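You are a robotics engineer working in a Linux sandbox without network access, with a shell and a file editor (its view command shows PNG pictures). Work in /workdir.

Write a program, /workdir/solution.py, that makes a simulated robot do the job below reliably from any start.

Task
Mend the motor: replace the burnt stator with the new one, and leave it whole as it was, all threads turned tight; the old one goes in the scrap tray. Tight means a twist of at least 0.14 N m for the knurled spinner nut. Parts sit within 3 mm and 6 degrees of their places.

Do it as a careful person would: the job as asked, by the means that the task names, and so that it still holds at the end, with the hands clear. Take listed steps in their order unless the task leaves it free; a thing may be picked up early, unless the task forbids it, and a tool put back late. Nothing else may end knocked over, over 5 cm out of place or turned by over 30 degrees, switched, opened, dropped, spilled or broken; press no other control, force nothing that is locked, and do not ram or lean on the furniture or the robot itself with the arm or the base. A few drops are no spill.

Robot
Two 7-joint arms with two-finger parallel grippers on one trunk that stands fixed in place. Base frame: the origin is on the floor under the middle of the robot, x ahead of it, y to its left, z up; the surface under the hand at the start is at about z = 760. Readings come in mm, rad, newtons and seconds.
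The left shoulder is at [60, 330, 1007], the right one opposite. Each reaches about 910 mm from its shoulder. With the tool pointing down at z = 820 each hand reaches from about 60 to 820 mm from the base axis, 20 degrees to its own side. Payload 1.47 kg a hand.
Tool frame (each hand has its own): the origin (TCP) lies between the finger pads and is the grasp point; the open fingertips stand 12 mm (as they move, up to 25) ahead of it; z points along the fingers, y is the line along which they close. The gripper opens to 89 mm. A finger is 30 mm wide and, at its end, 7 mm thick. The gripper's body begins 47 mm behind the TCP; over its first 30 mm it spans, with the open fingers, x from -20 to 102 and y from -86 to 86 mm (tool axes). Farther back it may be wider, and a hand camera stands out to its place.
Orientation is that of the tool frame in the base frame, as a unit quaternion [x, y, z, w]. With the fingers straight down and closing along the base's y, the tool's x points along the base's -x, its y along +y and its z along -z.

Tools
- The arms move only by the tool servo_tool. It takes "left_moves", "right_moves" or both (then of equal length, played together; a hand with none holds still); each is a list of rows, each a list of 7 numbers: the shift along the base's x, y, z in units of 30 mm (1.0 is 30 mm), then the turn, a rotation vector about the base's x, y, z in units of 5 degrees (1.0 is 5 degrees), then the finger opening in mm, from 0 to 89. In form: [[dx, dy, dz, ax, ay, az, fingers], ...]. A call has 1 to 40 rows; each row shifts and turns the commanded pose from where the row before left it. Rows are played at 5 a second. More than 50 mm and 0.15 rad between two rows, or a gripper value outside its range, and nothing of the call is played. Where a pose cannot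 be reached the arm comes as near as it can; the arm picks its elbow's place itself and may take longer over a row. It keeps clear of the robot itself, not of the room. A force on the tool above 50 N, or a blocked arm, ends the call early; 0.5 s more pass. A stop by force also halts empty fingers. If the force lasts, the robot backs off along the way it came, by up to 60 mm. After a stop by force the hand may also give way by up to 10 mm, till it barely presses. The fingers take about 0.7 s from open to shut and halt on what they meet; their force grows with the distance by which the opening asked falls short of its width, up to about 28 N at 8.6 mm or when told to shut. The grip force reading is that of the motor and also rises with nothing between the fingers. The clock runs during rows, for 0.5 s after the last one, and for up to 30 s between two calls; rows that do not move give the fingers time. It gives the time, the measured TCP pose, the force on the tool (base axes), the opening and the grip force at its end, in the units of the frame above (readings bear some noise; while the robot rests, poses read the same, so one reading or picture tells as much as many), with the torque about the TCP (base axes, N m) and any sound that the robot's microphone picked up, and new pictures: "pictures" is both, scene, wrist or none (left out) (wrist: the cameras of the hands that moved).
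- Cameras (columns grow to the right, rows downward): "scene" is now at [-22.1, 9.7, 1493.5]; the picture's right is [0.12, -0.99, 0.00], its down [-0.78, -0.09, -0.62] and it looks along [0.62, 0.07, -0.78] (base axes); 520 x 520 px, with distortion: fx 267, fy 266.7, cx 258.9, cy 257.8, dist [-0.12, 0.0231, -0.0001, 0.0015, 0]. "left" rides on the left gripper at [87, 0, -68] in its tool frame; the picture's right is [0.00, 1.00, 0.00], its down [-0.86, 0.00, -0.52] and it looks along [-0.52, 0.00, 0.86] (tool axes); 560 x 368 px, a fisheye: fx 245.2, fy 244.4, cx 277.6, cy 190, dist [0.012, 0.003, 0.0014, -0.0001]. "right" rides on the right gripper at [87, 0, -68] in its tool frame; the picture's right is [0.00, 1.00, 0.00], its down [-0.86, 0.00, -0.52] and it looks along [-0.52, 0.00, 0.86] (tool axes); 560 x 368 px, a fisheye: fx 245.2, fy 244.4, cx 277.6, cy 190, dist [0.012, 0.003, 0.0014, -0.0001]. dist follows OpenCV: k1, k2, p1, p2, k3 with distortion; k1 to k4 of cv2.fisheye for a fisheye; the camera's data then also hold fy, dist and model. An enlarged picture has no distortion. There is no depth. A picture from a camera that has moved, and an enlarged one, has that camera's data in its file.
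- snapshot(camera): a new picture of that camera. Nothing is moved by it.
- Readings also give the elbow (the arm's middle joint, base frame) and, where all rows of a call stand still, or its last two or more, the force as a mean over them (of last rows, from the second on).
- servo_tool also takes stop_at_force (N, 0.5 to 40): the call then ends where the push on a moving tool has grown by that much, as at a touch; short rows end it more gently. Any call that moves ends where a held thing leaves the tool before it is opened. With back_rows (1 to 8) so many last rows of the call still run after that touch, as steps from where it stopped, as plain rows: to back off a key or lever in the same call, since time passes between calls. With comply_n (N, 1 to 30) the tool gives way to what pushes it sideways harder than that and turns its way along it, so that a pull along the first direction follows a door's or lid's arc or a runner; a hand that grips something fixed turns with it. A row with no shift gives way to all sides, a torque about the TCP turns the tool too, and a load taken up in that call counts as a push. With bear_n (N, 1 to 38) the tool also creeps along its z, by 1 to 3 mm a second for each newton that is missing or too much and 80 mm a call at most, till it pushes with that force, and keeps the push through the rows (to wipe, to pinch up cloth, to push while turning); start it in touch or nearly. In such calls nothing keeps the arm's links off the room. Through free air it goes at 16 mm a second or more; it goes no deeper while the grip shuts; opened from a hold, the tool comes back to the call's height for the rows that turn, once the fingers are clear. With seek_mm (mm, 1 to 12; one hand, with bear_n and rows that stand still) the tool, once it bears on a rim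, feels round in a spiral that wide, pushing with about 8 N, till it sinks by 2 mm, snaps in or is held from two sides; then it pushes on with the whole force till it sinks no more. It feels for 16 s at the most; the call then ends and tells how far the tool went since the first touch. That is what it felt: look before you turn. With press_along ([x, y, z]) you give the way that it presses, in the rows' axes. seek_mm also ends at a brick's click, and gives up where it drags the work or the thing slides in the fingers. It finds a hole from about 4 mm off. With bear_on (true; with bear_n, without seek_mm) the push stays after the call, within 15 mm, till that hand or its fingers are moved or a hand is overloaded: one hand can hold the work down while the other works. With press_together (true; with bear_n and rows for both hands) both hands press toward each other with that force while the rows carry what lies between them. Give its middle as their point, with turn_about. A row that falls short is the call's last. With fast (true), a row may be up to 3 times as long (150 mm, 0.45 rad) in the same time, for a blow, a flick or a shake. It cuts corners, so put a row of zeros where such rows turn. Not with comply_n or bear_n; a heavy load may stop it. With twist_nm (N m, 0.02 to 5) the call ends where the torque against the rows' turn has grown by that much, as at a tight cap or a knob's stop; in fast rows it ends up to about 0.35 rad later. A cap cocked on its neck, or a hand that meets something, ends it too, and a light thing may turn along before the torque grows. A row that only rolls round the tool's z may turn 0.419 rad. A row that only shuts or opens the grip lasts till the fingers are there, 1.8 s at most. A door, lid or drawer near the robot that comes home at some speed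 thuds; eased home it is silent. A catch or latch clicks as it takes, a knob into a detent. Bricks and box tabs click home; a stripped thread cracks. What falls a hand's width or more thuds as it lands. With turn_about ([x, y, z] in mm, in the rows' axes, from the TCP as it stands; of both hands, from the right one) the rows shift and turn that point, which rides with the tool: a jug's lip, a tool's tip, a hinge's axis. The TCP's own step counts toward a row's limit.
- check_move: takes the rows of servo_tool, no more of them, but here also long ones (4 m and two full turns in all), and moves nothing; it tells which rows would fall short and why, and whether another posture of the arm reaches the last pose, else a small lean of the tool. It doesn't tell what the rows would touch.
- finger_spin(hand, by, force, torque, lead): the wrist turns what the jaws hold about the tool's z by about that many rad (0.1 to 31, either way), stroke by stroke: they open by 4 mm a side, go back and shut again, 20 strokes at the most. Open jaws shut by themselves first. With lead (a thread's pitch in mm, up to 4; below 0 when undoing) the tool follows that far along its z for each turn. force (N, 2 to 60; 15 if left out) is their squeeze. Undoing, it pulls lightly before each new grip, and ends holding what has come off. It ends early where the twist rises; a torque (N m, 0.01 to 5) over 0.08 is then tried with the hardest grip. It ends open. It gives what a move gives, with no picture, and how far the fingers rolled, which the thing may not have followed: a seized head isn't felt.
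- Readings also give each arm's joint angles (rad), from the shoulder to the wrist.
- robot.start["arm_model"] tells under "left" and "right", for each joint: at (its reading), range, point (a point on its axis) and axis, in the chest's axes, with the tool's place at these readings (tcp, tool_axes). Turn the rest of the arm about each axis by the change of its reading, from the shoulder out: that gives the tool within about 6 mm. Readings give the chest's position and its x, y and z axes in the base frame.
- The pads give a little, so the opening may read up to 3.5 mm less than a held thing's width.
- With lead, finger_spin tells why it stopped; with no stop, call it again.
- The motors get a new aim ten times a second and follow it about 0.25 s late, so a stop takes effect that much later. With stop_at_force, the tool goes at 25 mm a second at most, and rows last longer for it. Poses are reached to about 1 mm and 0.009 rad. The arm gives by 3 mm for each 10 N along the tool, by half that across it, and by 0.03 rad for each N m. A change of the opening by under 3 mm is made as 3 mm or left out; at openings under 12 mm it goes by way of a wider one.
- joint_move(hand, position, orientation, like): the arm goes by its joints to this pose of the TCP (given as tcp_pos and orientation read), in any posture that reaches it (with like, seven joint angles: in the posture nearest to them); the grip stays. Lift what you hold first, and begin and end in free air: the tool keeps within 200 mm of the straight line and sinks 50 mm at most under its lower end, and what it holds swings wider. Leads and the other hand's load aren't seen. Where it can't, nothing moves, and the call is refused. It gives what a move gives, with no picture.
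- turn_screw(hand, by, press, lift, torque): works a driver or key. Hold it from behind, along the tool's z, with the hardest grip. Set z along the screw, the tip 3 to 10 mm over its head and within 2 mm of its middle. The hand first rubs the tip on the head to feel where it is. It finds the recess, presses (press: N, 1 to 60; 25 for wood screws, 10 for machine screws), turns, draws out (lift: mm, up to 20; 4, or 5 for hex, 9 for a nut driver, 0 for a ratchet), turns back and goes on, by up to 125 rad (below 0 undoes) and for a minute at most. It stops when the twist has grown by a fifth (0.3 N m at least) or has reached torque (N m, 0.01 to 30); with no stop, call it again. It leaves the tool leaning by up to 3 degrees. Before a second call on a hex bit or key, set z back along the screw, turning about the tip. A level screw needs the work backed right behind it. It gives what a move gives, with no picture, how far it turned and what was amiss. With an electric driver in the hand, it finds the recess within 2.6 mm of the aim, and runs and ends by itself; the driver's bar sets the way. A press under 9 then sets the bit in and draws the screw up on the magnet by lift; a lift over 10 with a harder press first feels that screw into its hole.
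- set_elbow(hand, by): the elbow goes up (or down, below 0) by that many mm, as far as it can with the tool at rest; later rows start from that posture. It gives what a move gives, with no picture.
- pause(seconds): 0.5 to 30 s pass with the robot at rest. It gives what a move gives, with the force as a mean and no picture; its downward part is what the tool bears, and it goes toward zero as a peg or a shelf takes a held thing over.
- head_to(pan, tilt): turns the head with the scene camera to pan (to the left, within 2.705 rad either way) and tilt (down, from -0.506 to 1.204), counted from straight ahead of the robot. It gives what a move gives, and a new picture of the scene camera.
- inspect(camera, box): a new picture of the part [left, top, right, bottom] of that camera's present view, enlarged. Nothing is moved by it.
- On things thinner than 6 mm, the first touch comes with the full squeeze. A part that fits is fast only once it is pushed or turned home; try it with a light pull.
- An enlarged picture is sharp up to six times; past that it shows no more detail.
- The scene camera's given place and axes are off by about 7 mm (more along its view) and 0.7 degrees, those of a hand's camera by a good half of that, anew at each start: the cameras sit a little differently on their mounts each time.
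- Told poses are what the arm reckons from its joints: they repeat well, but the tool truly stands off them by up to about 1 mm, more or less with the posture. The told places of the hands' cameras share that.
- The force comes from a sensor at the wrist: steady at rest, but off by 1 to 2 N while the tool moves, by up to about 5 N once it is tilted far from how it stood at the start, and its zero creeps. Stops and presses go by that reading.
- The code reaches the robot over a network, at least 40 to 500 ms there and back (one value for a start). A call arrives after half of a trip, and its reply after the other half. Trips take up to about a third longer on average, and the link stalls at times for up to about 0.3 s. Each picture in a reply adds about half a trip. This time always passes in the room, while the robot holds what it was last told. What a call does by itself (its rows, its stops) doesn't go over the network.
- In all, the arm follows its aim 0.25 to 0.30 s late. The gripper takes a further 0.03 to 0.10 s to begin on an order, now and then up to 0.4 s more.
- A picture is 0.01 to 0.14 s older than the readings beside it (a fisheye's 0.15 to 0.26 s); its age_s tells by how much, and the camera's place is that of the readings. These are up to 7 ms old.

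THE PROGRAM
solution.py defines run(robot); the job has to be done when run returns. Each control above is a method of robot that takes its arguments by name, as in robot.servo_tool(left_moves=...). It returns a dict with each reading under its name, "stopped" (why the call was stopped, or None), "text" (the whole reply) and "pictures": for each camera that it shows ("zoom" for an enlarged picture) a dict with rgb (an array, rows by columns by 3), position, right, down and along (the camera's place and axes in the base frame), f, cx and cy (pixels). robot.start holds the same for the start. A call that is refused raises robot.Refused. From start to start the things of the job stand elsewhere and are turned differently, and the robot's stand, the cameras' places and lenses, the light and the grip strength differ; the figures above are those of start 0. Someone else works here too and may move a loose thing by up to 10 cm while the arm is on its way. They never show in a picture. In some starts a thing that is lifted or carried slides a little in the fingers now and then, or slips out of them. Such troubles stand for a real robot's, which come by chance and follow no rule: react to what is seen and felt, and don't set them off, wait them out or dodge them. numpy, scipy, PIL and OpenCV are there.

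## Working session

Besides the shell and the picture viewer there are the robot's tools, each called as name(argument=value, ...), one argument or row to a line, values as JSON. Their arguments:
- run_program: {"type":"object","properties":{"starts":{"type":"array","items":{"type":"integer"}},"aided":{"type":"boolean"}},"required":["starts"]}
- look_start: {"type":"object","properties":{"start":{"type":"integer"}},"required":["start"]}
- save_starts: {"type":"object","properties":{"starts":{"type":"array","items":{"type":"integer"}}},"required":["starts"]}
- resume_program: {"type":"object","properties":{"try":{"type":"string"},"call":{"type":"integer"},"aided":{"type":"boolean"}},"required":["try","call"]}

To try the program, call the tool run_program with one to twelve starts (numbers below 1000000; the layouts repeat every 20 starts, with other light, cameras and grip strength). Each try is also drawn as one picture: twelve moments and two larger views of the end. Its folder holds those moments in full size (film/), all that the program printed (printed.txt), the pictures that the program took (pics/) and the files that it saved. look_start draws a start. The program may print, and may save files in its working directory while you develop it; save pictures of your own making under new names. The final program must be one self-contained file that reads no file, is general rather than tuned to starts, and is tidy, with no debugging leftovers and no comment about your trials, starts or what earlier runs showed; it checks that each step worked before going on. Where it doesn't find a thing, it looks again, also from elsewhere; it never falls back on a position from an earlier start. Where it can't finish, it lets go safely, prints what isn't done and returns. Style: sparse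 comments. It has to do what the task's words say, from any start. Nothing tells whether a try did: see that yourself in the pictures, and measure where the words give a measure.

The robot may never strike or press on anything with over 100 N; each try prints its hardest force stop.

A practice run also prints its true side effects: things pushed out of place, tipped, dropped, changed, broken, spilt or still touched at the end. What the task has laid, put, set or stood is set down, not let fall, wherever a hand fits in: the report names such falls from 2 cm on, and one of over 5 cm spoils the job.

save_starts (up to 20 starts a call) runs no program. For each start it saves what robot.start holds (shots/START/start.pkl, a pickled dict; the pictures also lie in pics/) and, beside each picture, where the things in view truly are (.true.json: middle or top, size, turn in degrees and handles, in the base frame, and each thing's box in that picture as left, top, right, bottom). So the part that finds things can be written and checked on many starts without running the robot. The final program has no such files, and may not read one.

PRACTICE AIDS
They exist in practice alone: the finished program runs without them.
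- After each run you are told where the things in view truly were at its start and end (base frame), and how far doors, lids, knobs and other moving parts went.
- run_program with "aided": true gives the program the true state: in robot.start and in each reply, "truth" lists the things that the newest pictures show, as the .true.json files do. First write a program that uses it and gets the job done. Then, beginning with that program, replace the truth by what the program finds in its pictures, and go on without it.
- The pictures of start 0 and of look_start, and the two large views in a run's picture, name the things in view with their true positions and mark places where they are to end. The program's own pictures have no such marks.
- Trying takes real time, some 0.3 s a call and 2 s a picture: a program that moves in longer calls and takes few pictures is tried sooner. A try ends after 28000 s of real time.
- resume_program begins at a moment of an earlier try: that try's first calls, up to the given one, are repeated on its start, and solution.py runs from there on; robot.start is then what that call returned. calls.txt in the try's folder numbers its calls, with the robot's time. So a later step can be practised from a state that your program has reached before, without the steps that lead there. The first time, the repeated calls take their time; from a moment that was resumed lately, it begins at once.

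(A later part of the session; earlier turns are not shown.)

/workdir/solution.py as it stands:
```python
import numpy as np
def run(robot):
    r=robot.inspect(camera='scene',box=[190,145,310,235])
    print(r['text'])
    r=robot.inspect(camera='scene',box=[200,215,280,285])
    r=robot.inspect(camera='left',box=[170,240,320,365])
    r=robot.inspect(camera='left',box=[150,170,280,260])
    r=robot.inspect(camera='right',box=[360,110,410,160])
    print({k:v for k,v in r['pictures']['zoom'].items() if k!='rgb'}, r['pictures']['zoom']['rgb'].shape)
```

View /workdir/tmp/o0.png

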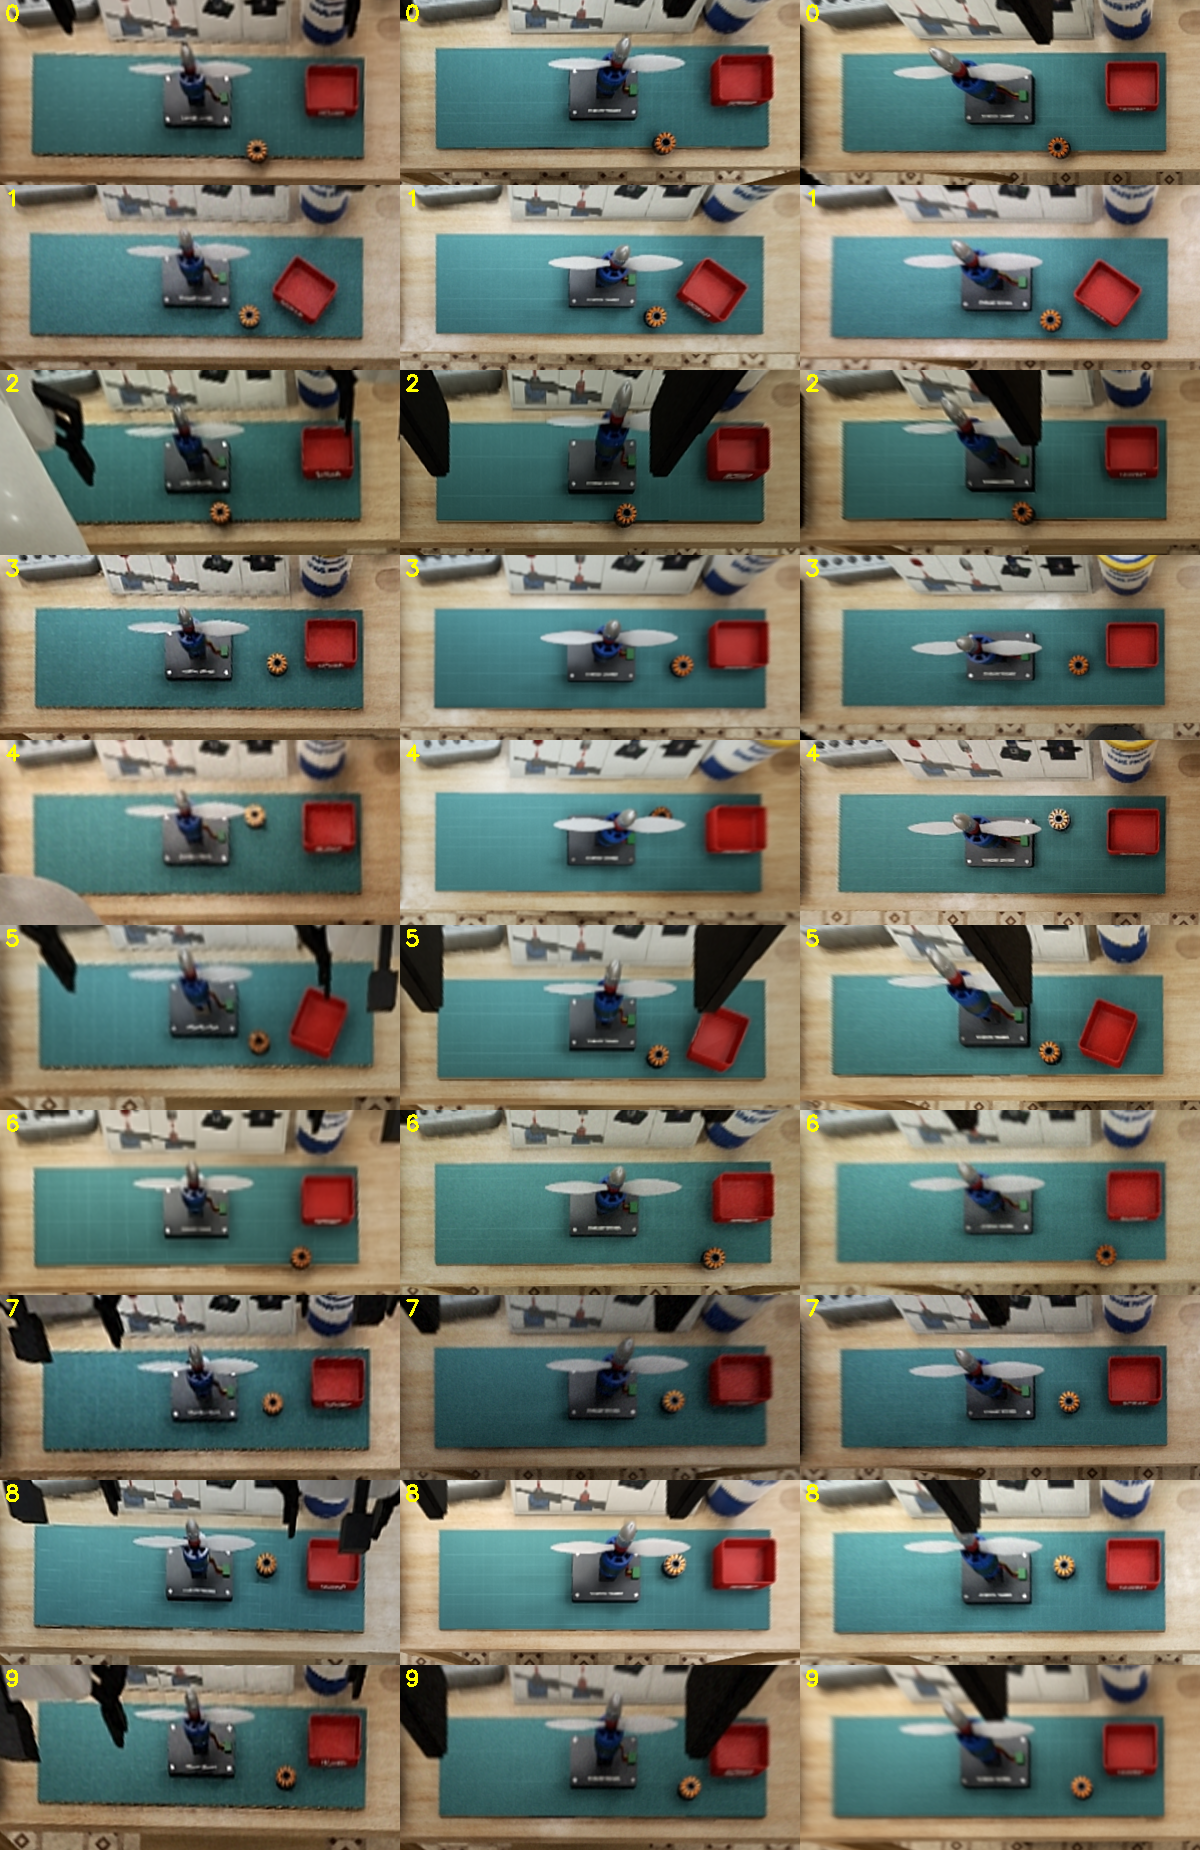

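View /workdir/tmp/o1.png

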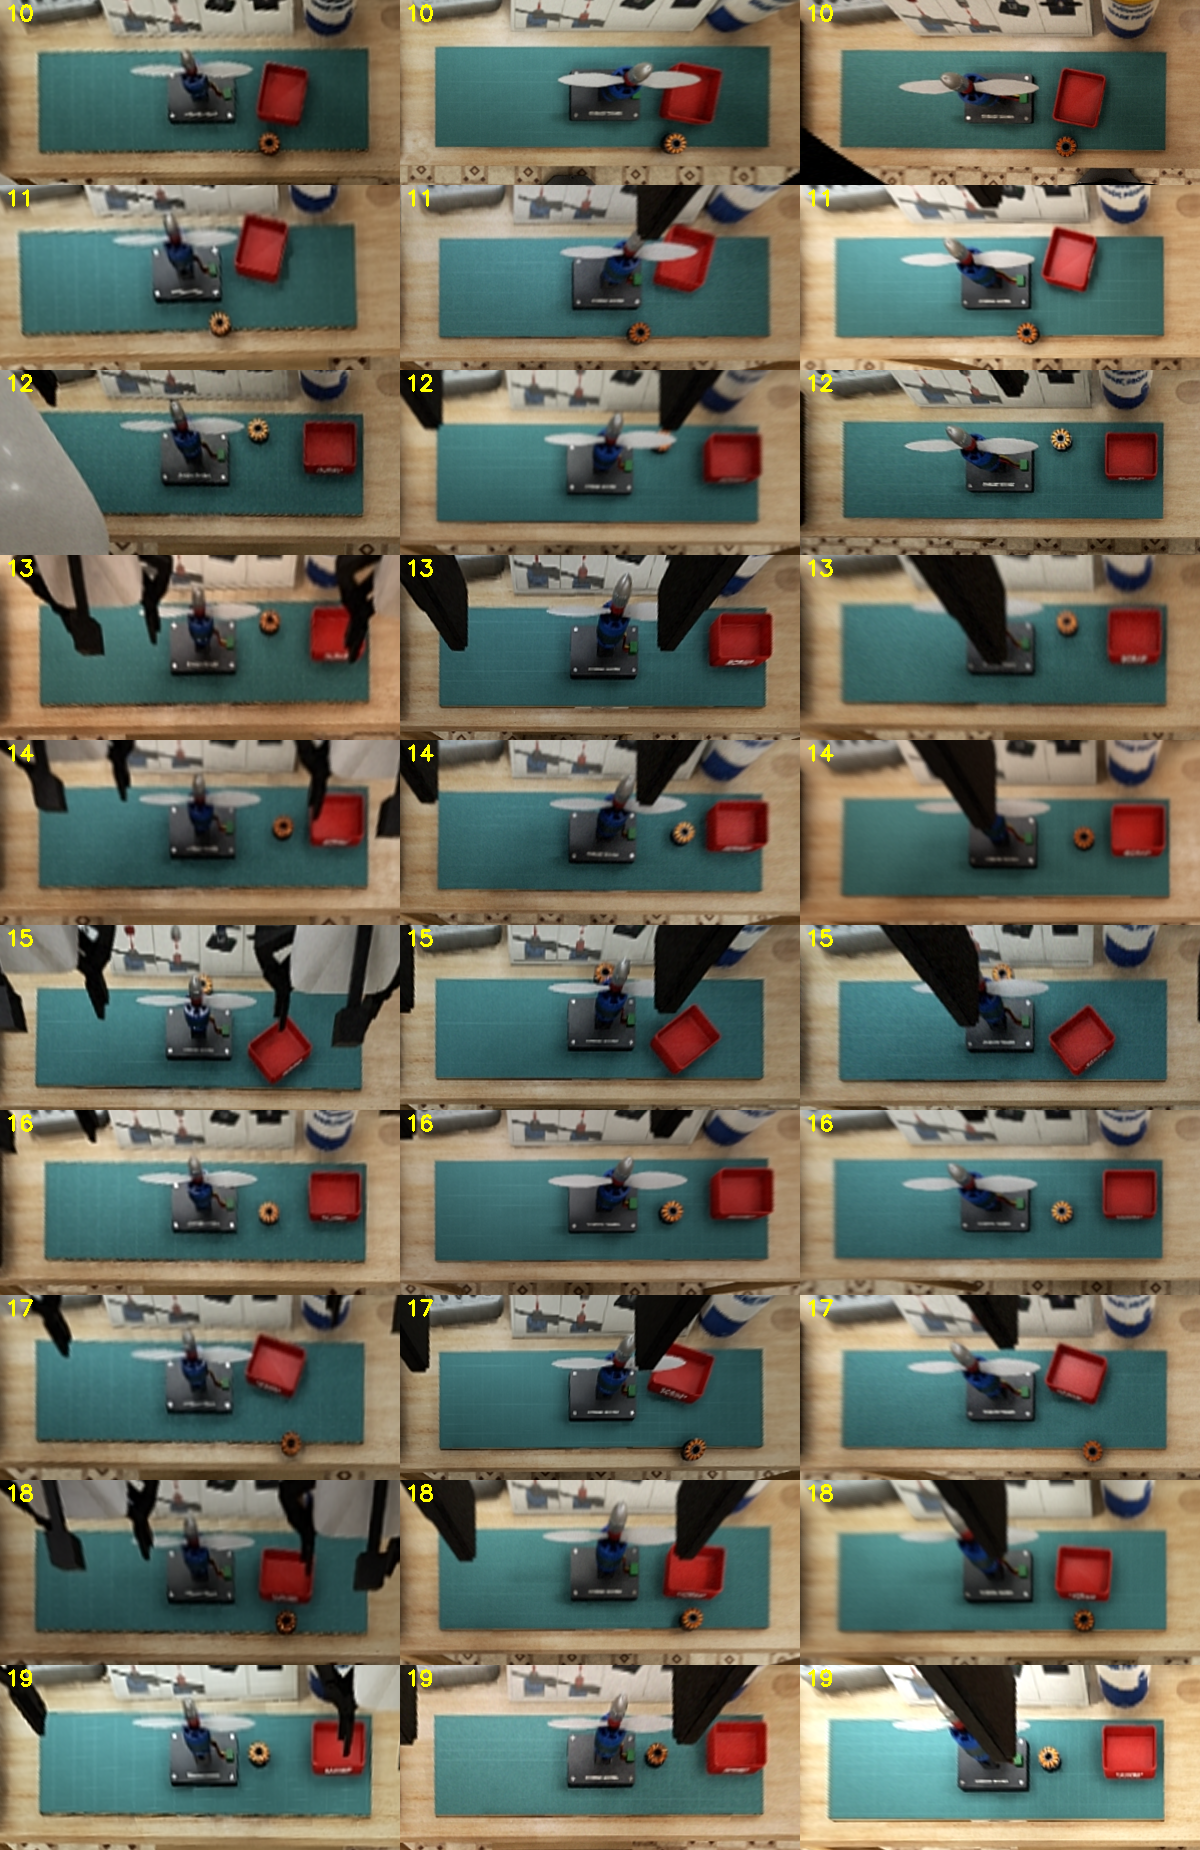

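```bash
cd /workdir; cat > base.py <<'E'
import numpy as np, cv2
from scipy.spatial.transform import Rotation as Rot
DOWN=Rot.from_quat([0,1,0,0])
def down(yaw): return Rot.from_euler('z',yaw,degrees=True)*DOWN
def tip(w): return 12+np.sqrt(55**2-(35.465-(89-w)/2)**2)-42.04
class Arm:
    def __init__(s,robot,side):
        s.robot,s.side=robot,side; s.r=robot.start; s.grip=float(np.clip(s.width,0,89)) if robot.start[side+'_grip_force']<5 else 0
    @property
    def pos(s): return np.array(s.r[s.side+'_tcp_pos'],float)
    @property
    def rot(s): return Rot.from_quat(s.r[s.side+'_orientation'])
    @property
    def width(s): return s.r[s.side+'_width']
    @property
    def force(s): return np.array(s.r[s.side+'_ft_force'],float)
    def show(s,tag=''):
        r=s.r;d=s.side
        print(tag,'t',r['t'],'p',r[d+'_tcp_pos'],'yaw/tilt',np.round((s.rot*DOWN.inv()).as_euler('zyx',degrees=True),2),'F',r[d+'_ft_force'],'M',r[d+'_moment'],'w',r[d+'_width'],'g',r[d+'_grip_force'],'j7',r[d+'_joint angles'][6],'stop',r['stopped'])
    def rows(s,rows,**k):
        s.r=s.robot.servo_tool(**{s.side+'_moves':[[float(v) for v in x] for x in rows]},**k); s.grip=rows[-1][6]; return s.r
    def go(s,p=None,R=None,w=None,step=35,still=1,**k):
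        d=np.zeros(3) if p is None else np.array(p,float)-s.pos
        a=np.zeros(3) if R is None else (R*s.rot.inv()).as_rotvec(degrees=True)
        w=s.grip if w is None else w
        n=int(max(1,np.ceil(np.linalg.norm(d)/step),np.ceil(np.linalg.norm(a)/8)))
        return s.rows([[*(d/n/30),*(a/n/5),w]]*n+[[0]*6+[w]]*still,**k)
    def by(s,d,**k): return s.go(s.pos+d,**k)
def things(r): return {t['name']:t for t in (r['truth'] if isinstance(r['truth'],list) else r['truth']['things']) if 'centre' in t}
def project(pic,P):
    P=np.atleast_2d(np.asarray(P,float))-np.asarray(pic['position'])
    x,y,z=P@np.asarray(pic['right']),P@np.asarray(pic['down']),P@np.asarray(pic['along'])
    f=pic['f'];fy=pic.get('fy',f);m=pic.get('model')
    if m=='fisheye':
        r=np.hypot(x,y);th=np.arctan2(r,z);k=pic['dist']
        td=th*(1+k[0]*th**2+k[1]*th**4+k[2]*th**6+k[3]*th**8);s=td/np.maximum(r,1e-9)
        u,v=x*s,y*s
    else:
        u,v=x/z,y/z
        if m=='radial':
            k=pic['dist'];r2=u*u+v*v;g=1+k[0]*r2+k[1]*r2**2+k[4]*r2**3
            u,v=u*g+2*k[2]*u*v+k[3]*(r2+2*u*u),v*g+k[2]*(r2+2*v*v)+2*k[3]*u*v
    return np.stack([f*u+pic['cx'],fy*v+pic['cy']],-1)
def campic(A):
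    p=A.robot.start.get('pictures',{}).get(A.side)
    R=A.rot.as_matrix()
    return dict(position=A.pos+R@[87,0,-68],right=R@[0,1,0],down=R@[-.856,0,-.517],along=R@[-.517,0,.856],f=245.2,cx=277.6,cy=190,model='fisheye',dist=[.012,.003,0,0])
def zoom(A,P,rad):
    pic=campic(A);u=project(pic,P)[0];h=rad/np.linalg.norm(np.array(P)-pic['position'])*245
    b=[max(0,u[0]-h),max(0,u[1]-h),min(559,u[0]+h),min(367,u[1]+h)]
    return A.robot.inspect(camera=A.side,box=[int(v) for v in b])
E
cat > e.py <<'E'
def run(robot):
    L=Arm(robot,'left'); T=things(robot.start); c=np.array(T['thrust stand']['centre'])
    print(type(robot.start['truth']))
    L.go([c[0],c[1]+200,900],down(90));L.show('park');print(L.r['text'])
    for w in (89,60,41,24,5):
        L.go([c[0],c[1]+200,800],down(90),w,still=4);L.show('pre %d'%w)
        L.by([0,0,-25],step=2,stop_at_force=3);L.show('touch')
        L.rows([[0]*6+[w]]*3);L.show('still')
        L.by([0,0,10]);L.show('up')
    L.go([c[0],c[1]+200,960],w=89)
    L.go([c[0],c[1],940],down(90),pictures='wrist');L.show('over')
    zoom(L,[c[0],c[1],850],60)
    L.go([c[0],c[1],889],down(90),w=45,pictures='wrist');L.show('at')
    zoom(L,[c[0],c[1],865],35)
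    L.go(w=0,still=4,pictures='wrist');L.show('grip');print(L.r['text'])
    zoom(L,[c[0],c[1],865],35)
    L.r=robot.finger_spin(hand='left',by=-6.28,force=40,lead=-1.0);L.show('spin');print(L.r['text'])
    print(things(robot.snapshot(camera='left')))
E
cat base.py e.py > solution.py
```

```text
(no output)
```

run_program(
  starts=[0],
  aided=true,
)

```text
start 0: the program ran to its end; ended at 77 s after 30 calls; force stops 0; side effects: none; picture: runs/004_start0/film.png
truly, at the start (base frame, mm): new stator middle [460.0, 29.0, 777.0], turned -173.0 degrees; motor bell middle [557.0, 146.0, 831.0], turned -90.0 degrees; long carbon propeller middle [557.0, 146.0, 849.0], turned -90.0 degrees; red drive washer middle [557.0, 146.0, 859.0], turned -90.0 degrees; knurled spinner nut middle [557.0, 146.0, 877.0], turned -90.0 degrees; scrap tray top [577.0, -116.0, 773.0], turned -90.0 degrees; scrap tray middle [577.0, -116.0, 781.0], turned -90.0 degrees; lid middle [734.0, -105.0, 866.0], turned -90.0 degrees; propeller tub middle [734.0, -105.0, 814.0], turned -90.0 degrees; thrust stand middle [557.0, 146.0, 821.0], turned -90.0 degrees; teal kit board middle [557.0, 146.0, 764.0], turned -90.0 degrees
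truly, at the end (base frame, mm): new stator middle [460.0, 29.0, 777.0], turned -173.0 degrees; motor bell middle [557.0, 146.0, 831.0], turned -90.0 degrees; long carbon propeller middle [557.0, 146.0, 849.0], turned -90.0 degrees; red drive washer middle [557.0, 146.0, 859.0], turned -90.0 degrees; knurled spinner nut middle [557.0, 146.0, 878.0], turned -106.0 degrees; burnt stator middle [557.0, 146.0, 828.0], turned -90.0 degrees; scrap tray top [577.0, -116.0, 773.0], turned -90.0 degrees; thrust stand middle [557.0, 146.0, 821.0], turned -90.0 degrees; teal kit board middle [557.0, 146.0, 764.0], turned -90.0 degrees; motor leaflet middle [775.0, 146.0, 875.0], turned -90.0 degrees; scrap tray middle [577.0, -116.0, 781.0], turned -90.0 degrees; lid middle [734.0, -105.0, 866.0], turned -90.0 degrees; propeller tub middle [734.0, -105.0, 814.0], turned -90.0 degrees; drone remote middle [775.0, 431.0, 775.0], turned -83.0 degrees; rear left drone arm middle [897.0, -50.0, 787.0], turned to 52.0 degrees (shut 0.0, open 52.0); green drone middle [934.0, 29.0, 783.0], turned 108.0 degrees
truly, parts that move: remote's MOTORS button slides from 0 (shut) to 2 (open) mm: -0 at the start, -0 to -0 on the way, -0 at the end; remote's POWER button slides from 0 (shut) to 2 (open) mm: -0 at the start, -0 to -0 on the way, -0 at the end; yaw stick turns from 0 (shut) to 25 (open) degrees: -0 at the start, -0 to -0 on the way, -0 at the end; throttle stick turns from 0 (shut) to 25 (open) degrees: -0 at the start, -0 to -0 on the way, -0 at the end; remote's COMPASS button slides from 0 (shut) to 2 (open) mm: -0 at the start, -0 to -0 on the way, -0 at the end; remote's LEVEL button slides from 0 (shut) to 2 (open) mm: -0 at the start, -0 to -0 on the way, -0 at the end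; rear left drone arm turns from 0 (shut) to 52 (open) degrees: 52 at the start, 52 to 52 on the way, 52 at the end
name': 'new stator', 'centre': [460.0, 29.0, 777.0], 'size': [41.0, 41.0, 16.0], 'yaw': -173.0, 'tilt': 0, 'foot_top_z': [769.0, 785.0]}, 'motor bell': {'name': 'motor bell', 'centre': [557.0, 146.0, 831.0], 'size': [48.0, 48.0, 25.0], 'yaw': -90.0, 'tilt': 0, 'foot_top_z': [819.0, 844.0]}, 'long carbon propeller': {'name': 'long carbon propeller', 'centre': [557.0, 146.0, 849.0], 'size': [216.0, 23.0, 11.0], 'yaw': -90.0, 'tilt': 0, 'foot_top_z': [844.0, 855.0]}, 'red drive washer': {'name': 'red drive washer', 'centre': [557.0, 146.0, 859.0], 'size': [22.0, 22.0, 8.0], 'yaw': -90.0, 'tilt': 0, 'foot_top_z': [855.0, 863.0]}, 'knurled spinner nut': {'name': 'knurled spinner nut', 'centre': [557.0, 146.0, 878.0], 'size': [24.0, 24.0, 28.0], 'yaw': -106.0, 'tilt': 0, 'foot_top_z': [864.0, 892.0]}, 'burnt stator': {'name': 'burnt stator', 'centre': [557.0, 146.0, 828.0], 'size': [41.0, 41.0, 16.0], 'yaw': -90.0, 'tilt': 0, 'foot_top_z': [820.0, 836.0]}, 'thrust stand': {'name': 'thrust stand', 'centre': [557.0, 146.0, 821.0], 'size': [130.0, 96.0, 104.0], 'yaw': -90.0, 'tilt': 0, 'foot_top_z': [769.0, 873.0]}, 'teal kit board': {'name': 'teal kit board', 'centre': [557.0, 146.0, 764.0], 'size': [660.0, 200.0, 9.0], 'yaw': -90.0, 'tilt': 0, 'foot_top_z': [760.0, 769.0]}, 'motor leaflet': {'name': 'motor leaflet', 'centre': [775.0, 146.0, 875.0], 'size': [360.0, 173.0, 231.0], 'yaw': -90.0, 'tilt': 0, 'foot_top_z': [760.0, 991.0]}, 'scrap tray': {'name': 'scrap tray', 'centre': [577.0, -116.0, 781.0], 'size': [100.0, 84.0, 24.0], 'yaw': -90.0, 'tilt': 0, 'foot_top_z': [769.0, 793.0]}, 'lid': {'name': 'lid', 'centre': [734.0, -105.0, 866.0], 'size': [118.0, 118.0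, 10.0], 'yaw': -90.0, 'tilt': 0, 'foot_top_z': [861.0, 871.0]}, 'propeller tub': {'name': 'propeller tub', 'centre': [734.0, -105.0, 814.0], 'size': [110.0, 110.0, 107.0], 'yaw': -90.0, 'tilt': 0, 'foot_top_z': [760.0, 867.0]}, "remote's MOTORS button": {'name': "remote's MOTORS button", 'centre': [740.0, 455.0, 793.0], 'handles': [[740.0, 455.0, 794.0]], 'moves': 'slides', 'axis': [0.0, 0.0, -1.0], 'now': -0.0, 'shut_open': [0.0, 2.0]}, 'drone remote': {'name': 'drone remote', 'centre': [775.0, 431.0, 775.0], 'size': [170.0, 115.0, 31.0], 'yaw': -83.0, 'tilt': 0, 'foot_top_z': [760.0, 791.0]}, "remote's POWER button": {'name': "remote's POWER button", 'centre': [736.0, 482.0, 793.0], 'handles': [[736.0, 482.0, 794.0]], 'moves': 'slides', 'axis': [0.0, 0.0, -1.0], 'now': -0.0, 'shut_open': [0.0, 2.0]}}
```

```bash
cd /workdir; cut -c1-420 runs/004_start0/printed.txt; ls runs/004_start0/pics | grep png; cat > mont.py <<'E'
import sys,cv2,numpy as np
# mont.py out cols cell files...
out,cols,cell=sys.argv[1],int(sys.argv[2]),int(sys.argv[3]);ims=[]
for f in sys.argv[4:]:
    im=cv2.imread(f);s=cell/max(im.shape[:2]);im=cv2.resize(im,None,fx=s,fy=s,interpolation=cv2.INTER_AREA if s<1 else cv2.INTER_CUBIC)
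    c=np.zeros((cell,cell,3),np.uint8);c[:im.shape[0],:im.shape[1]]=im[:cell,:cell]
    cv2.putText(c,f.split('/')[-1][:-4],(3,14),0,0.5,(0,255,255),1);ims.append(c)
while len(ims)%cols: ims.append(np.zeros_like(ims[0]))
cv2.imwrite(out,np.vstack([np.hstack(ims[i:i+cols]) for i in range(0,len(ims),cols)]))
E
python3 mont.py tmp/m.png 3 500 $(ls runs/004_start0/pics/*.png | tail -7 | head -6)
```

```text
<class 'list'>
park t 3.2 p [557.2, 346.1, 899.1] yaw/tilt [90.    0.16 -0.  ] F [-0.2, -0.1, 0.1] M [0.02, -0.03, 0.0] w 88.8 g 0.0 j7 -1.7 stop None
t: 3.2
left_tcp_pos: [557.2, 346.1, 899.1]
left_orientation: [-0.707, 0.707, 0.001, -0.001]
left_ft_force: [-0.2, -0.1, 0.1]
left_moment: [0.02, -0.03, 0.0]
left_width: 88.8
left_grip_force: 0.0
left_joint angles: [0.522, 0.199, -0.581, 2.037, 0.133, 0.944, -1.7]
left_elbow: [162.1, 305.3, 1286.1]
right_tcp_pos: [440.6, -140.3, 1052.6]
right_orientation: [0.001, 1.0, 0.0, 0.0]
right_ft_force: [0.0, 0.1, -0.1]
right_moment: [-0.01, 0.01, 0.0]
right_width: 88.8
right_grip_force: 0.0
right_joint angles: [1.333, -0.267, -0.768, 1.988, -0.188, 1.351, -2.515]
right_elbow: [86.1, -377.9, 1300.1]
left joints allow a turn about the tool's z of: [1.396, -5.236]
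chest position: [-0.1, -0.1, 1007.1]
chest axes: [[1.0, 0.0, 0.0], [0.0, 1.0, 0.0], [0.0, 0.0, 1.0]]
head pan, tilt: [0.12, 0.902]
pre 89 t 5.3 p [556.9, 346.1, 800.1] yaw/tilt [89.92 -0.16 -0.  ] F [0.0, -0.2, -0.1] M [0.03, 0.01, 0.0] w 88.8 g 0.0 j7 -1.819 stop None
touch t 8.6 p [557.6, 345.9, 781.0] yaw/tilt [89.92 -0.16 -0.  ] F [0.0, 0.4, 0.5] M [-0.05, 0.04, -0.01] w 88.8 g 0.0 j7 -1.841 stop stopped in row 13 (left hand): the force on the tool changed by as much as was asked; the commanded pose now lies on the row's line, as far along as the tool got
still t 9.9 p [557.6, 345.9, 781.0] yaw/tilt [89.92 -0.16 -0.  ] F [-0.1, 0.3, 0.1] M [-0.03, 0.0, -0.01] w 88.8 g 0.0 j7 -1.841 stop None
up t 10.9 p [556.8, 345.8, 790.9] yaw/tilt [89.92 -0.16 -0.  ] F [0.0, -0.2, -0.3] M [0.02, 0.01, -0.01] w 88.8 g 0.0 j7 -1.827 stop None
pre 60 t 12.7 p [556.9, 345.8, 800.3] yaw/tilt [89.92 -0.16 -0.  ] F [0.1, -0.2, -0.2] M [0.03, 0.0, 0.0] w 59.9 g 0.0 j7 -1.813 stop None
touch t 14.9 p [557.4, 345.8, 789.7] yaw/tilt [89.92 -0.16 -0.  ] F [0.7, 0.0, 1.1] M [-0.01, 0.07, 0.0] w 59.9 g 0.1 j7 -1.826 stop stopped in row 8 (left hand): the force on the tool changed by as much as was asked; the commanded pose now lies on the row's line, as far along as the tool got
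still t 16.2 p [557.3, 345.8, 789.7] yaw/tilt [89.92 -0.16 -0.  ] F [0.7, 0.1, 1.0] M [-0.02, 0.04, 0.0] w 59.9 g 0.1 j7 -1.826 stop None
up t 17.3 p [556.5, 345.8, 799.8] yaw/tilt [89.92 -0.16 -0.  ] F [0.2, -0.1, -0.1] M [0.02, 0.02, -0.01] w 59.9 g 0.0 j7 -1.812 stop None
pre 41 t 19.0 p [557.7, 346.0, 799.5] yaw/tilt [89.92 -0.16 -0.  ] F [0.1, 0.0, 0.0] M [-0.01, 0.01, 0.0] w 40.8 g 0.0 j7 -1.813 stop None
touch t 20.9 p [558.0, 346.7, 792.8] yaw/tilt [89.92 -0.16 -0.  ] F [0.3, 0.1, 0.7] M [-0.01, 0.03, -0.01] w 40.8 g 0.1 j7 -1.822 stop stopped in row 6 (left hand): the force on the tool changed by as much as was asked; the commanded pose now lies on the row's line, as far along as the tool got
still t 22.2 p [558.0, 346.7, 792.9] yaw/tilt [89.92 -0.16 -0.  ] F [0.2, -0.1, 0.5] M [0.01, 0.02, 0.0] w 40.8 g 0.1 j7 -1.822 stop None
up t 23.3 p [557.7, 346.7, 802.1] yaw/tilt [89.92 -0.16 -0.  ] F [0.1, 0.0, 0.0] M [0.0, 0.0, -0.01] w 40.8 g 0.0 j7 -1.808 stop None
pre 24 t 25.0 p [556.8, 345.8, 800.2] yaw/tilt [ 8.984e+01  4.100e-01 -8.000e-02] F [0.1, -0.3, 0.0] M [0.04, 0.01, 0.0] w 24.0 g 0.1 j7 -1.808 stop None
touch t 26.7 p [557.5, 345.7, 793.9] yaw/tilt [ 8.984e+01  4.100e-01 -8.000e-02] F [0.0, -0.2, 0.6] M [0.03, 0.02, 0.01] w 24.0 g 0.0 j7 -1.815 stop stopped in row 5 (left hand): the force on the tool changed by as much as was asked; the commanded pose now lies on the row's line, as far along as the tool got
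still t 28.0 p [557.4, 345.7, 794.0] yaw/tilt [ 8.984e+01  4.100e-01 -8.000e-02] F [0.3, -0.2, 0.2] M [0.04, 0.04, 0.0] w 24.0 g 0.1 j7 -1.815 stop None
up t 29.1 p [556.8, 345.4, 804.1] yaw/tilt [ 8.984e+01  4.100e-01 -8.000e-02] F [0.1, -0.2, -0.1] M [0.02, 0.01, -0.01] w 24.0 g 0.1 j7 -1.801 stop None
pre 5 t 30.8 p [556.9, 346.7, 799.7] yaw/tilt [90.4  -0.16  0.  ] F [0.2, 0.0, 0.0] M [0.0, 0.02, 0.0] w 4.1 g 0.0 j7 -1.801 stop None
touch t 32.5 p [557.2, 346.6, 793.6] yaw/tilt [90.4  -0.16  0.  ] F [0.2, -0.3, 0.2] M [0.04, 0.04, 0.01] w 4.1 g 0.0 j7 -1.808 stop stopped in row 5 (left hand): the force on the tool changed by as much as was asked; the commanded pose now lies on the row's line, as far along as the tool got
still t 33.8 p [557.1, 346.6, 793.6] yaw/tilt [90.4  -0.16  0.  ] F [0.4, -0.4, 0.1] M [0.06, 0.07, 0.0] w 4.1 g 0.1 j7 -1.808 stop None
up t 34.9 p [556.5, 346.5, 803.5] yaw/tilt [90.4  -0.16  0.  ] F [0.3, -0.1, -0.1] M [0.01, 0.05, -0.01] w 4.1 g 0.1 j7 -1.794 stop None
over t 39.1 p [556.9, 146.3, 939.7] yaw/tilt [89.84  0.16  0.  ] F [0.2, 0.0, 0.1] M [0.01, 0.03, -0.01] w 88.8 g 0.0 j7 -1.297 stop None
at t 41.2 p [556.8, 146.1, 889.0] yaw/tilt [90.   -0.24  0.41] F [0.3, 0.0, 0.1] M [0.0, 0.05, 0.0] w 45.1 g 0.1 j7 -1.306 stop None
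grip t 43.6 p [556.6, 146.2, 889.1] yaw/tilt [ 9.0e+01 -8.0e-02  4.1e-01] F [-0.6, -0.1, 0.2] M [0.03, 0.1, -0.02] w 24.0 g 28.1 j7 -1.306 stop None
t: 43.6
left_tcp_pos: [556.6, 146.2, 889.1]
left_orientation: [0.707, -0.707, -0.002, -0.003]
left_ft_force: [-0.6, -0.1, 0.2]
left_mean force: [-0.27, -0.09, 0.33]
left_moment: [0.03, 0.1, -0.02]
left_width: 24.0
left_grip_force: 28.1
left_joint angles: [0.719, 0.3, -0.394, 1.918, 0.131, 0.949, -1.306]
left_elbow: [172.9, 258.0, 1273.0]
right_tcp_pos: [440.5, -140.2, 1052.6]
right_orientation: [0.001, 1.0, 0.0, 0.0]
right_ft_force: [0.2, 0.1, 0.1]
right_mean force: [0.1, 0.02, 0.06]
right_moment: [0.0, 0.02, 0.01]
right_width: 88.8
right_grip_force: 0.1
right_joint angles: [1.333, -0.265, -0.766, 1.988, -0.188, 1.351, -2.515]
right_elbow: [86.1, -377.9, 1300.1]
left joints allow a turn about the tool's z of: [1.745, -4.887]
chest position: [-0.1, -0.1, 1007.1]
chest axes: [[1.0, 0.0, 0.0], [0.0, 1.0, 0.0], [0.0, 0.0, 1.0]]
head pan, tilt: [0.12, 0.902]
spin t 76.8 p [556.8, 145.3, 890.1] yaw/tilt [-90.81  -0.17   0.49] F [0.0, -0.2, 0.1] M [0.04, -0.01, 0.0] w 36.5 g 0.2 j7 1.765 stop None
t: 76.8
left_tcp_pos: [556.8, 145.3, 890.1]
left_orientation: [0.712, 0.702, 0.004, -0.002]
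left_ft_force: [0.0, -0.2, 0.1]
left_mean force: [0.01, -0.26, 0.06]
left_moment: [0.04, -0.01, 0.0]
left_width: 36.5
left_grip_force: 0.2
left_joint angles: [0.908, 0.333, -0.602, 1.911, 0.215, 0.965, 1.765]
left_elbow: [168.0, 241.2, 1270.0]
right_tcp_pos: [440.6, -140.2, 1052.6]
right_orientation: [0.001, 1.0, 0.0, 0.0]
right_ft_force: [-0.1, -0.1, 0.2]
right_mean force: [-0.09, -0.1, 0.17]
right_moment: [0.03, -0.02, 0.01]
right_width: 88.8
right_grip_force: 0.0
right_joint angles: [1.332, -0.265, -0.766, 1.988, -0.188, 1.351, -2.515]
right_elbow: [86.1, -377.9, 1300.1]
chest position: [-0.1, -0.1, 1007.1]
chest axes: [[1.0, 0.0, 0.0], [0.0, 1.0, 0.0], [0.0, 0.0, 1.0]]
head pan, tilt: [0.12, 0.902]
fingers rolled: -6.283
strokes: 4
{'new stator': {'name': 'new stator', 'centre': [460.0, 29.0, 777.0], 'size': [41.0, 41.0, 16.0], 'yaw': -173.0, 'tilt': 0, 'foot_top_z': [769.0, 785.0]}, 'motor bell': {'name': 'motor bell', 'centre': [557.0, 146.0, 831.0], 'size': [48.0, 48.0, 25.0], 'yaw': -90.0, 'tilt': 0, 'foot_top_z': [819.0, 844.0]}, 'long carbon propeller': {'name': 'long carbon propeller', 'centre': [557.0, 146.0, 849.0], 'size': [216.0, 23.
000_left.png
000_right.png
000_scene.png
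029_left.png
031_zoom.png
032_left.png
033_zoom.png
034_left.png
035_zoom.png
038_left.png
```

View /workdir/tmp/m.png

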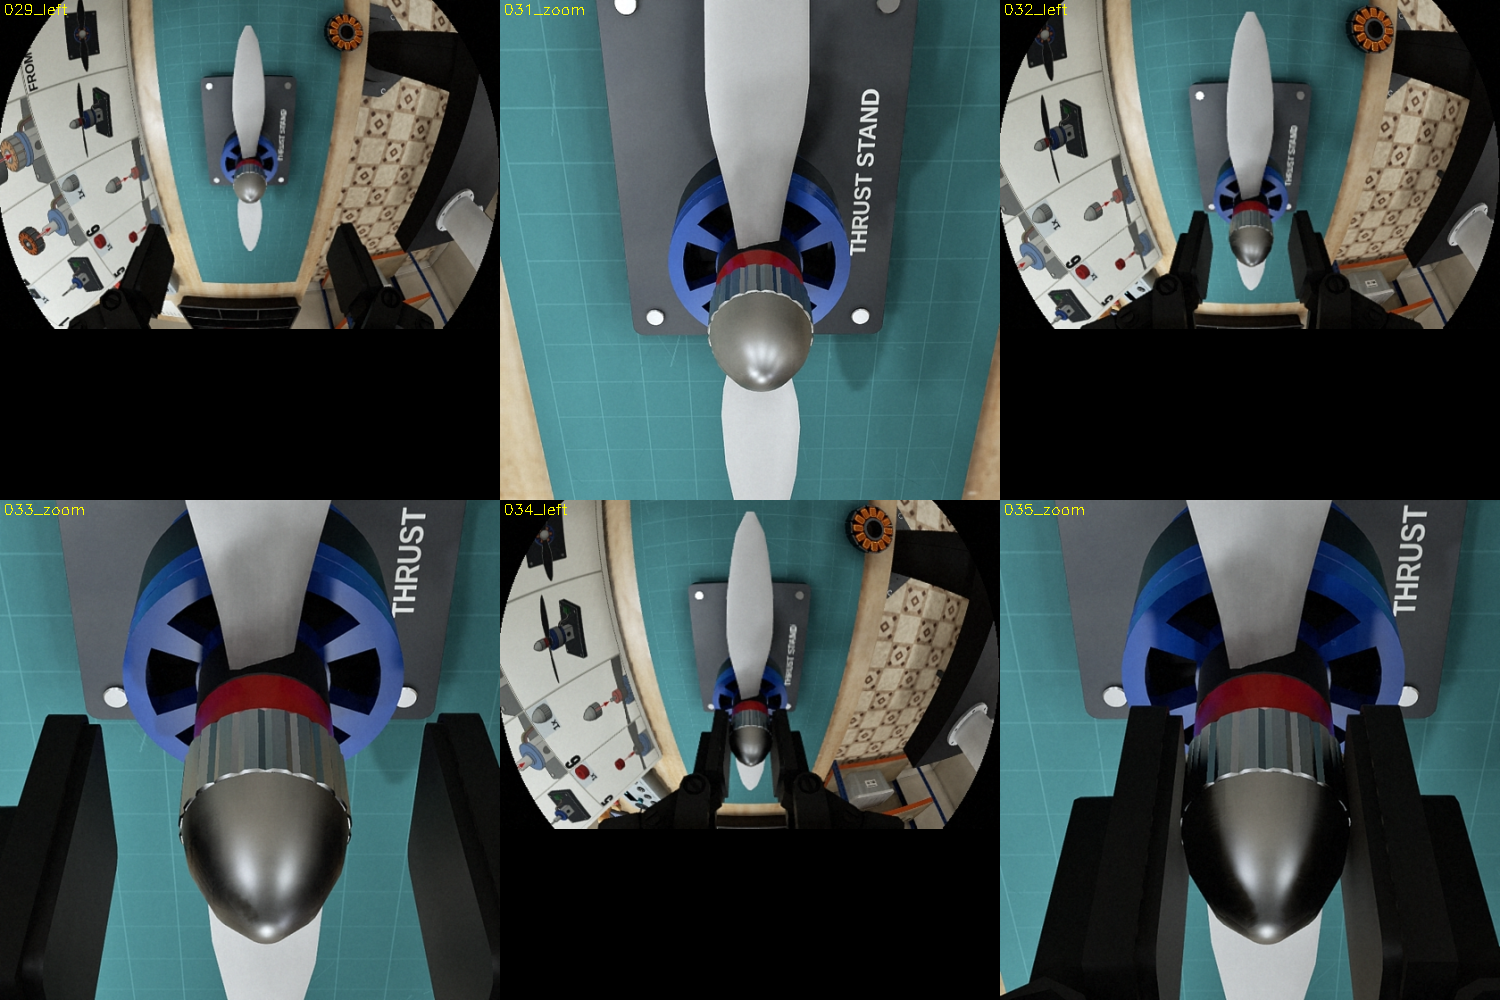

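```bash
cd /workdir; cat > e.py <<'E'
def tr(robot,names):
    T=things(robot.snapshot(camera='left'))
    print('   TRUTH',[(n,T[n]['centre'],T[n].get('yaw'),T[n].get('tilt')) for n in T if any(k in n for k in names)])
def extra(r): print('   ',r['stopped'],{k:v for k,v in r.items() if not k.startswith(('left','right','chest','head')) and k not in('text','pictures','truth','t','stopped')})
def run(robot):
    L=Arm(robot,'left'); c=np.array([557,146.])
    for i in range(4):
        L.r=robot.finger_spin(hand='left',by=-20,force=40,lead=-1.0);L.show('spin');extra(L.r)
        tr(robot,['nut','stand'])
        if L.width<27: break
    print(L.r['text'][-400:])
    L.grip=0
    L.by([0,0,25],step=5);L.show('lifted')
    zoom(L,[c[0],c[1],875],45)
E
cat base.py e.py > solution.py; tail -3 runs/004_start0/calls.txt
```

```text
28 43.8 s inspect
29 76.8 s finger_spin
30 76.9 s snapshot
```

resume_program(
  try="004_start0",
  call=29,
  aided=true,
)

```text
start 0: the program ran to its end; ended at 233 s after 8 calls; force stops 0; side effects: motor nut is still touched; picture: runs/005_start0/film.png
truly, at the start (base frame, mm): new stator middle [460.0, 29.0, 777.0], turned -173.0 degrees; motor bell middle [557.0, 146.0, 831.0], turned -90.0 degrees; long carbon propeller middle [557.0, 146.0, 849.0], turned -90.0 degrees; red drive washer middle [557.0, 146.0, 859.0], turned -90.0 degrees; knurled spinner nut middle [557.0, 146.0, 877.0], turned -90.0 degrees; scrap tray top [577.0, -116.0, 773.0], turned -90.0 degrees; scrap tray middle [577.0, -116.0, 781.0], turned -90.0 degrees; lid middle [734.0, -105.0, 866.0], turned -90.0 degrees; propeller tub middle [734.0, -105.0, 814.0], turned -90.0 degrees; thrust stand middle [557.0, 146.0, 821.0],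 turned -90.0 degrees; teal kit board middle [557.0, 146.0, 764.0], turned -90.0 degrees
truly, at the end (base frame, mm): new stator middle [460.0, 29.0, 777.0], turned -173.0 degrees; motor bell middle [557.0, 146.0, 831.0], turned -90.0 degrees; long carbon propeller middle [557.0, 146.0, 849.0], turned -90.0 degrees; red drive washer middle [557.0, 146.0, 859.0], turned -90.0 degrees; knurled spinner nut middle [557.0, 146.0, 913.0], turned -54.0 degrees; burnt stator middle [557.0, 146.0, 828.0], turned -90.0 degrees; scrap tray top [577.0, -116.0, 773.0], turned -90.0 degrees; thrust stand middle [557.0, 146.0, 821.0], turned -90.0 degrees; teal kit board middle [557.0, 146.0, 764.0], turned -90.0 degrees; motor leaflet middle [775.0, 146.0, 875.0], turned -90.0 degrees; scrap tray middle [577.0, -116.0, 781.0], turned -90.0 degrees; lid middle [734.0, -105.0, 866.0], turned -90.0 degrees; remote's PHOTO button middle [750.0, 371.0, 793.0], slid to -0.0 (shut 0.0, open 2.0); propeller tub middle [734.0, -105.0, 814.0], turned -90.0 degrees; remote's COMPASS button middle [747.0, 399.0, 793.0], slid to -0.0 (shut 0.0, open 2.0); yaw stick middle [795.0, 375.0, 810.0], turned to -0.0 degrees (shut 0.0, open 25.0)
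truly, parts that move: remote's MOTORS button slides from 0 (shut) to 2 (open) mm: -0 at the start, -0 to -0 on the way, -0 at the end; remote's POWER button slides from 0 (shut) to 2 (open) mm: -0 at the start, -0 to -0 on the way, -0 at the end; yaw stick turns from 0 (shut) to 25 (open) degrees: -0 at the start, -0 to -0 on the way, -0 at the end; throttle stick turns from 0 (shut) to 25 (open) degrees: -0 at the start, -0 to -0 on the way, -0 at the end; remote's PHOTO button slides from 0 (shut) to 2 (open) mm: -0 at the start, -0 to -0 on the way, -0 at the end; remote's COMPASS button slides from 0 (shut) to 2 (open) mm: -0 at the start, -0 to -0 on the way, -0 at the end
spin t 139.3 p [556.5, 145.4, 892.0] yaw/tilt [-18.89   0.15  -0.21] F [0.2, 0.1, 0.1] M [-0.01, 0.03, 0.0] w 35.6 g 0.2 j7 3.039 stop None
    None {'fingers rolled': -13.963, 'strokes': 5}
   TRUTH [('knurled spinner nut', [557.0, 146.0, 880.0], -34.0, 0), ('thrust stand', [557.0, 146.0, 821.0], -90.0, 0)]
spin t 212.9 p [556.9, 144.9, 893.8] yaw/tilt [-39.01  -0.79  -0.52] F [0.4, 0.0, 0.0] M [0.0, 0.06, -0.01] w 35.6 g 0.1 j7 2.761 stop None
    None {'fingers rolled': -15.359, 'strokes': 6}
   TRUTH [('knurled spinner nut', [557.0, 146.0, 883.0], 126.0, 0), ('thrust stand', [557.0, 146.0, 821.0], -90.0, 0)]
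spin t 230.7 p [555.7, 145.9, 899.8] yaw/tilt [-39.01  -0.93  -0.45] F [0.1, -0.1, 0.2] M [0.01, 0.02, 0.0] w 23.2 g 27.2 j7 2.768 stop it has come off its thread and is still held
    it has come off its thread and is still held {'fingers rolled': -3.142, 'strokes': 2}
   TRUTH [('knurled spinner nut', [557.0, 146.0, 888.0], -54.0, 1), ('thrust stand', [557.0, 146.0, 821.0], -90.0, 0)]
ight_moment: [-0.07, 0.01, 0.01]
right_width: 88.8
right_grip_force: 0.0
right_joint angles: [1.33, -0.265, -0.764, 1.988, -0.187, 1.351, -2.515]
right_elbow: [86.1, -377.9, 1300.1]
chest position: [-0.1, -0.1, 1007.1]
chest axes: [[1.0, 0.0, 0.0], [0.0, 1.0, 0.0], [0.0, 0.0, 1.0]]
head pan, tilt: [0.12, 0.902]
fingers rolled: -3.142
strokes: 2
stopped: it has come off its thread and is still held
lifted t 232.8 p [556.2, 145.6, 924.6] yaw/tilt [-39.01  -0.93  -0.45] F [0.4, -0.1, 0.1] M [0.0, 0.06, -0.01] w 23.2 g 28.1 j7 2.775 stop None
```

```bash
cd /workdir; d=$(ls -d runs/* | tail -1); cut -c1-420 $d/printed.txt; ls $d/pics; cat $d/calls.txt | tail -12
```

```text
spin t 139.3 p [556.5, 145.4, 892.0] yaw/tilt [-18.89   0.15  -0.21] F [0.2, 0.1, 0.1] M [-0.01, 0.03, 0.0] w 35.6 g 0.2 j7 3.039 stop None
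    None {'fingers rolled': -13.963, 'strokes': 5}
   TRUTH [('knurled spinner nut', [557.0, 146.0, 880.0], -34.0, 0), ('thrust stand', [557.0, 146.0, 821.0], -90.0, 0)]
spin t 212.9 p [556.9, 144.9, 893.8] yaw/tilt [-39.01  -0.79  -0.52] F [0.4, 0.0, 0.0] M [0.0, 0.06, -0.01] w 35.6 g 0.1 j7 2.761 stop None
    None {'fingers rolled': -15.359, 'strokes': 6}
   TRUTH [('knurled spinner nut', [557.0, 146.0, 883.0], 126.0, 0), ('thrust stand', [557.0, 146.0, 821.0], -90.0, 0)]
spin t 230.7 p [555.7, 145.9, 899.8] yaw/tilt [-39.01  -0.93  -0.45] F [0.1, -0.1, 0.2] M [0.01, 0.02, 0.0] w 23.2 g 27.2 j7 2.768 stop it has come off its thread and is still held
    it has come off its thread and is still held {'fingers rolled': -3.142, 'strokes': 2}
   TRUTH [('knurled spinner nut', [557.0, 146.0, 888.0], -54.0, 1), ('thrust stand', [557.0, 146.0, 821.0], -90.0, 0)]
ight_moment: [-0.07, 0.01, 0.01]
right_width: 88.8
right_grip_force: 0.0
right_joint angles: [1.33, -0.265, -0.764, 1.988, -0.187, 1.351, -2.515]
right_elbow: [86.1, -377.9, 1300.1]
chest position: [-0.1, -0.1, 1007.1]
chest axes: [[1.0, 0.0, 0.0], [0.0, 1.0, 0.0], [0.0, 0.0, 1.0]]
head pan, tilt: [0.12, 0.902]
fingers rolled: -3.142
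strokes: 2
stopped: it has come off its thread and is still held
lifted t 232.8 p [556.2, 145.6, 924.6] yaw/tilt [-39.01  -0.93  -0.45] F [0.4, -0.1, 0.1] M [0.0, 0.06, -0.01] w 23.2 g 28.1 j7 2.775 stop None
041_left.json
041_left.png
044_left.json
044_left.png
047_left.json
047_left.png
049_zoom.json
049_zoom.png
26 41.4 s inspect
27 43.6 s servo_tool
28 43.8 s inspect
29 76.8 s finger_spin
30 139.3 s finger_spin
31 139.5 s snapshot
32 212.9 s finger_spin
33 213.1 s snapshot
34 230.7 s finger_spin
35 230.8 s snapshot
36 232.8 s servo_tool
37 232.9 s inspect
```

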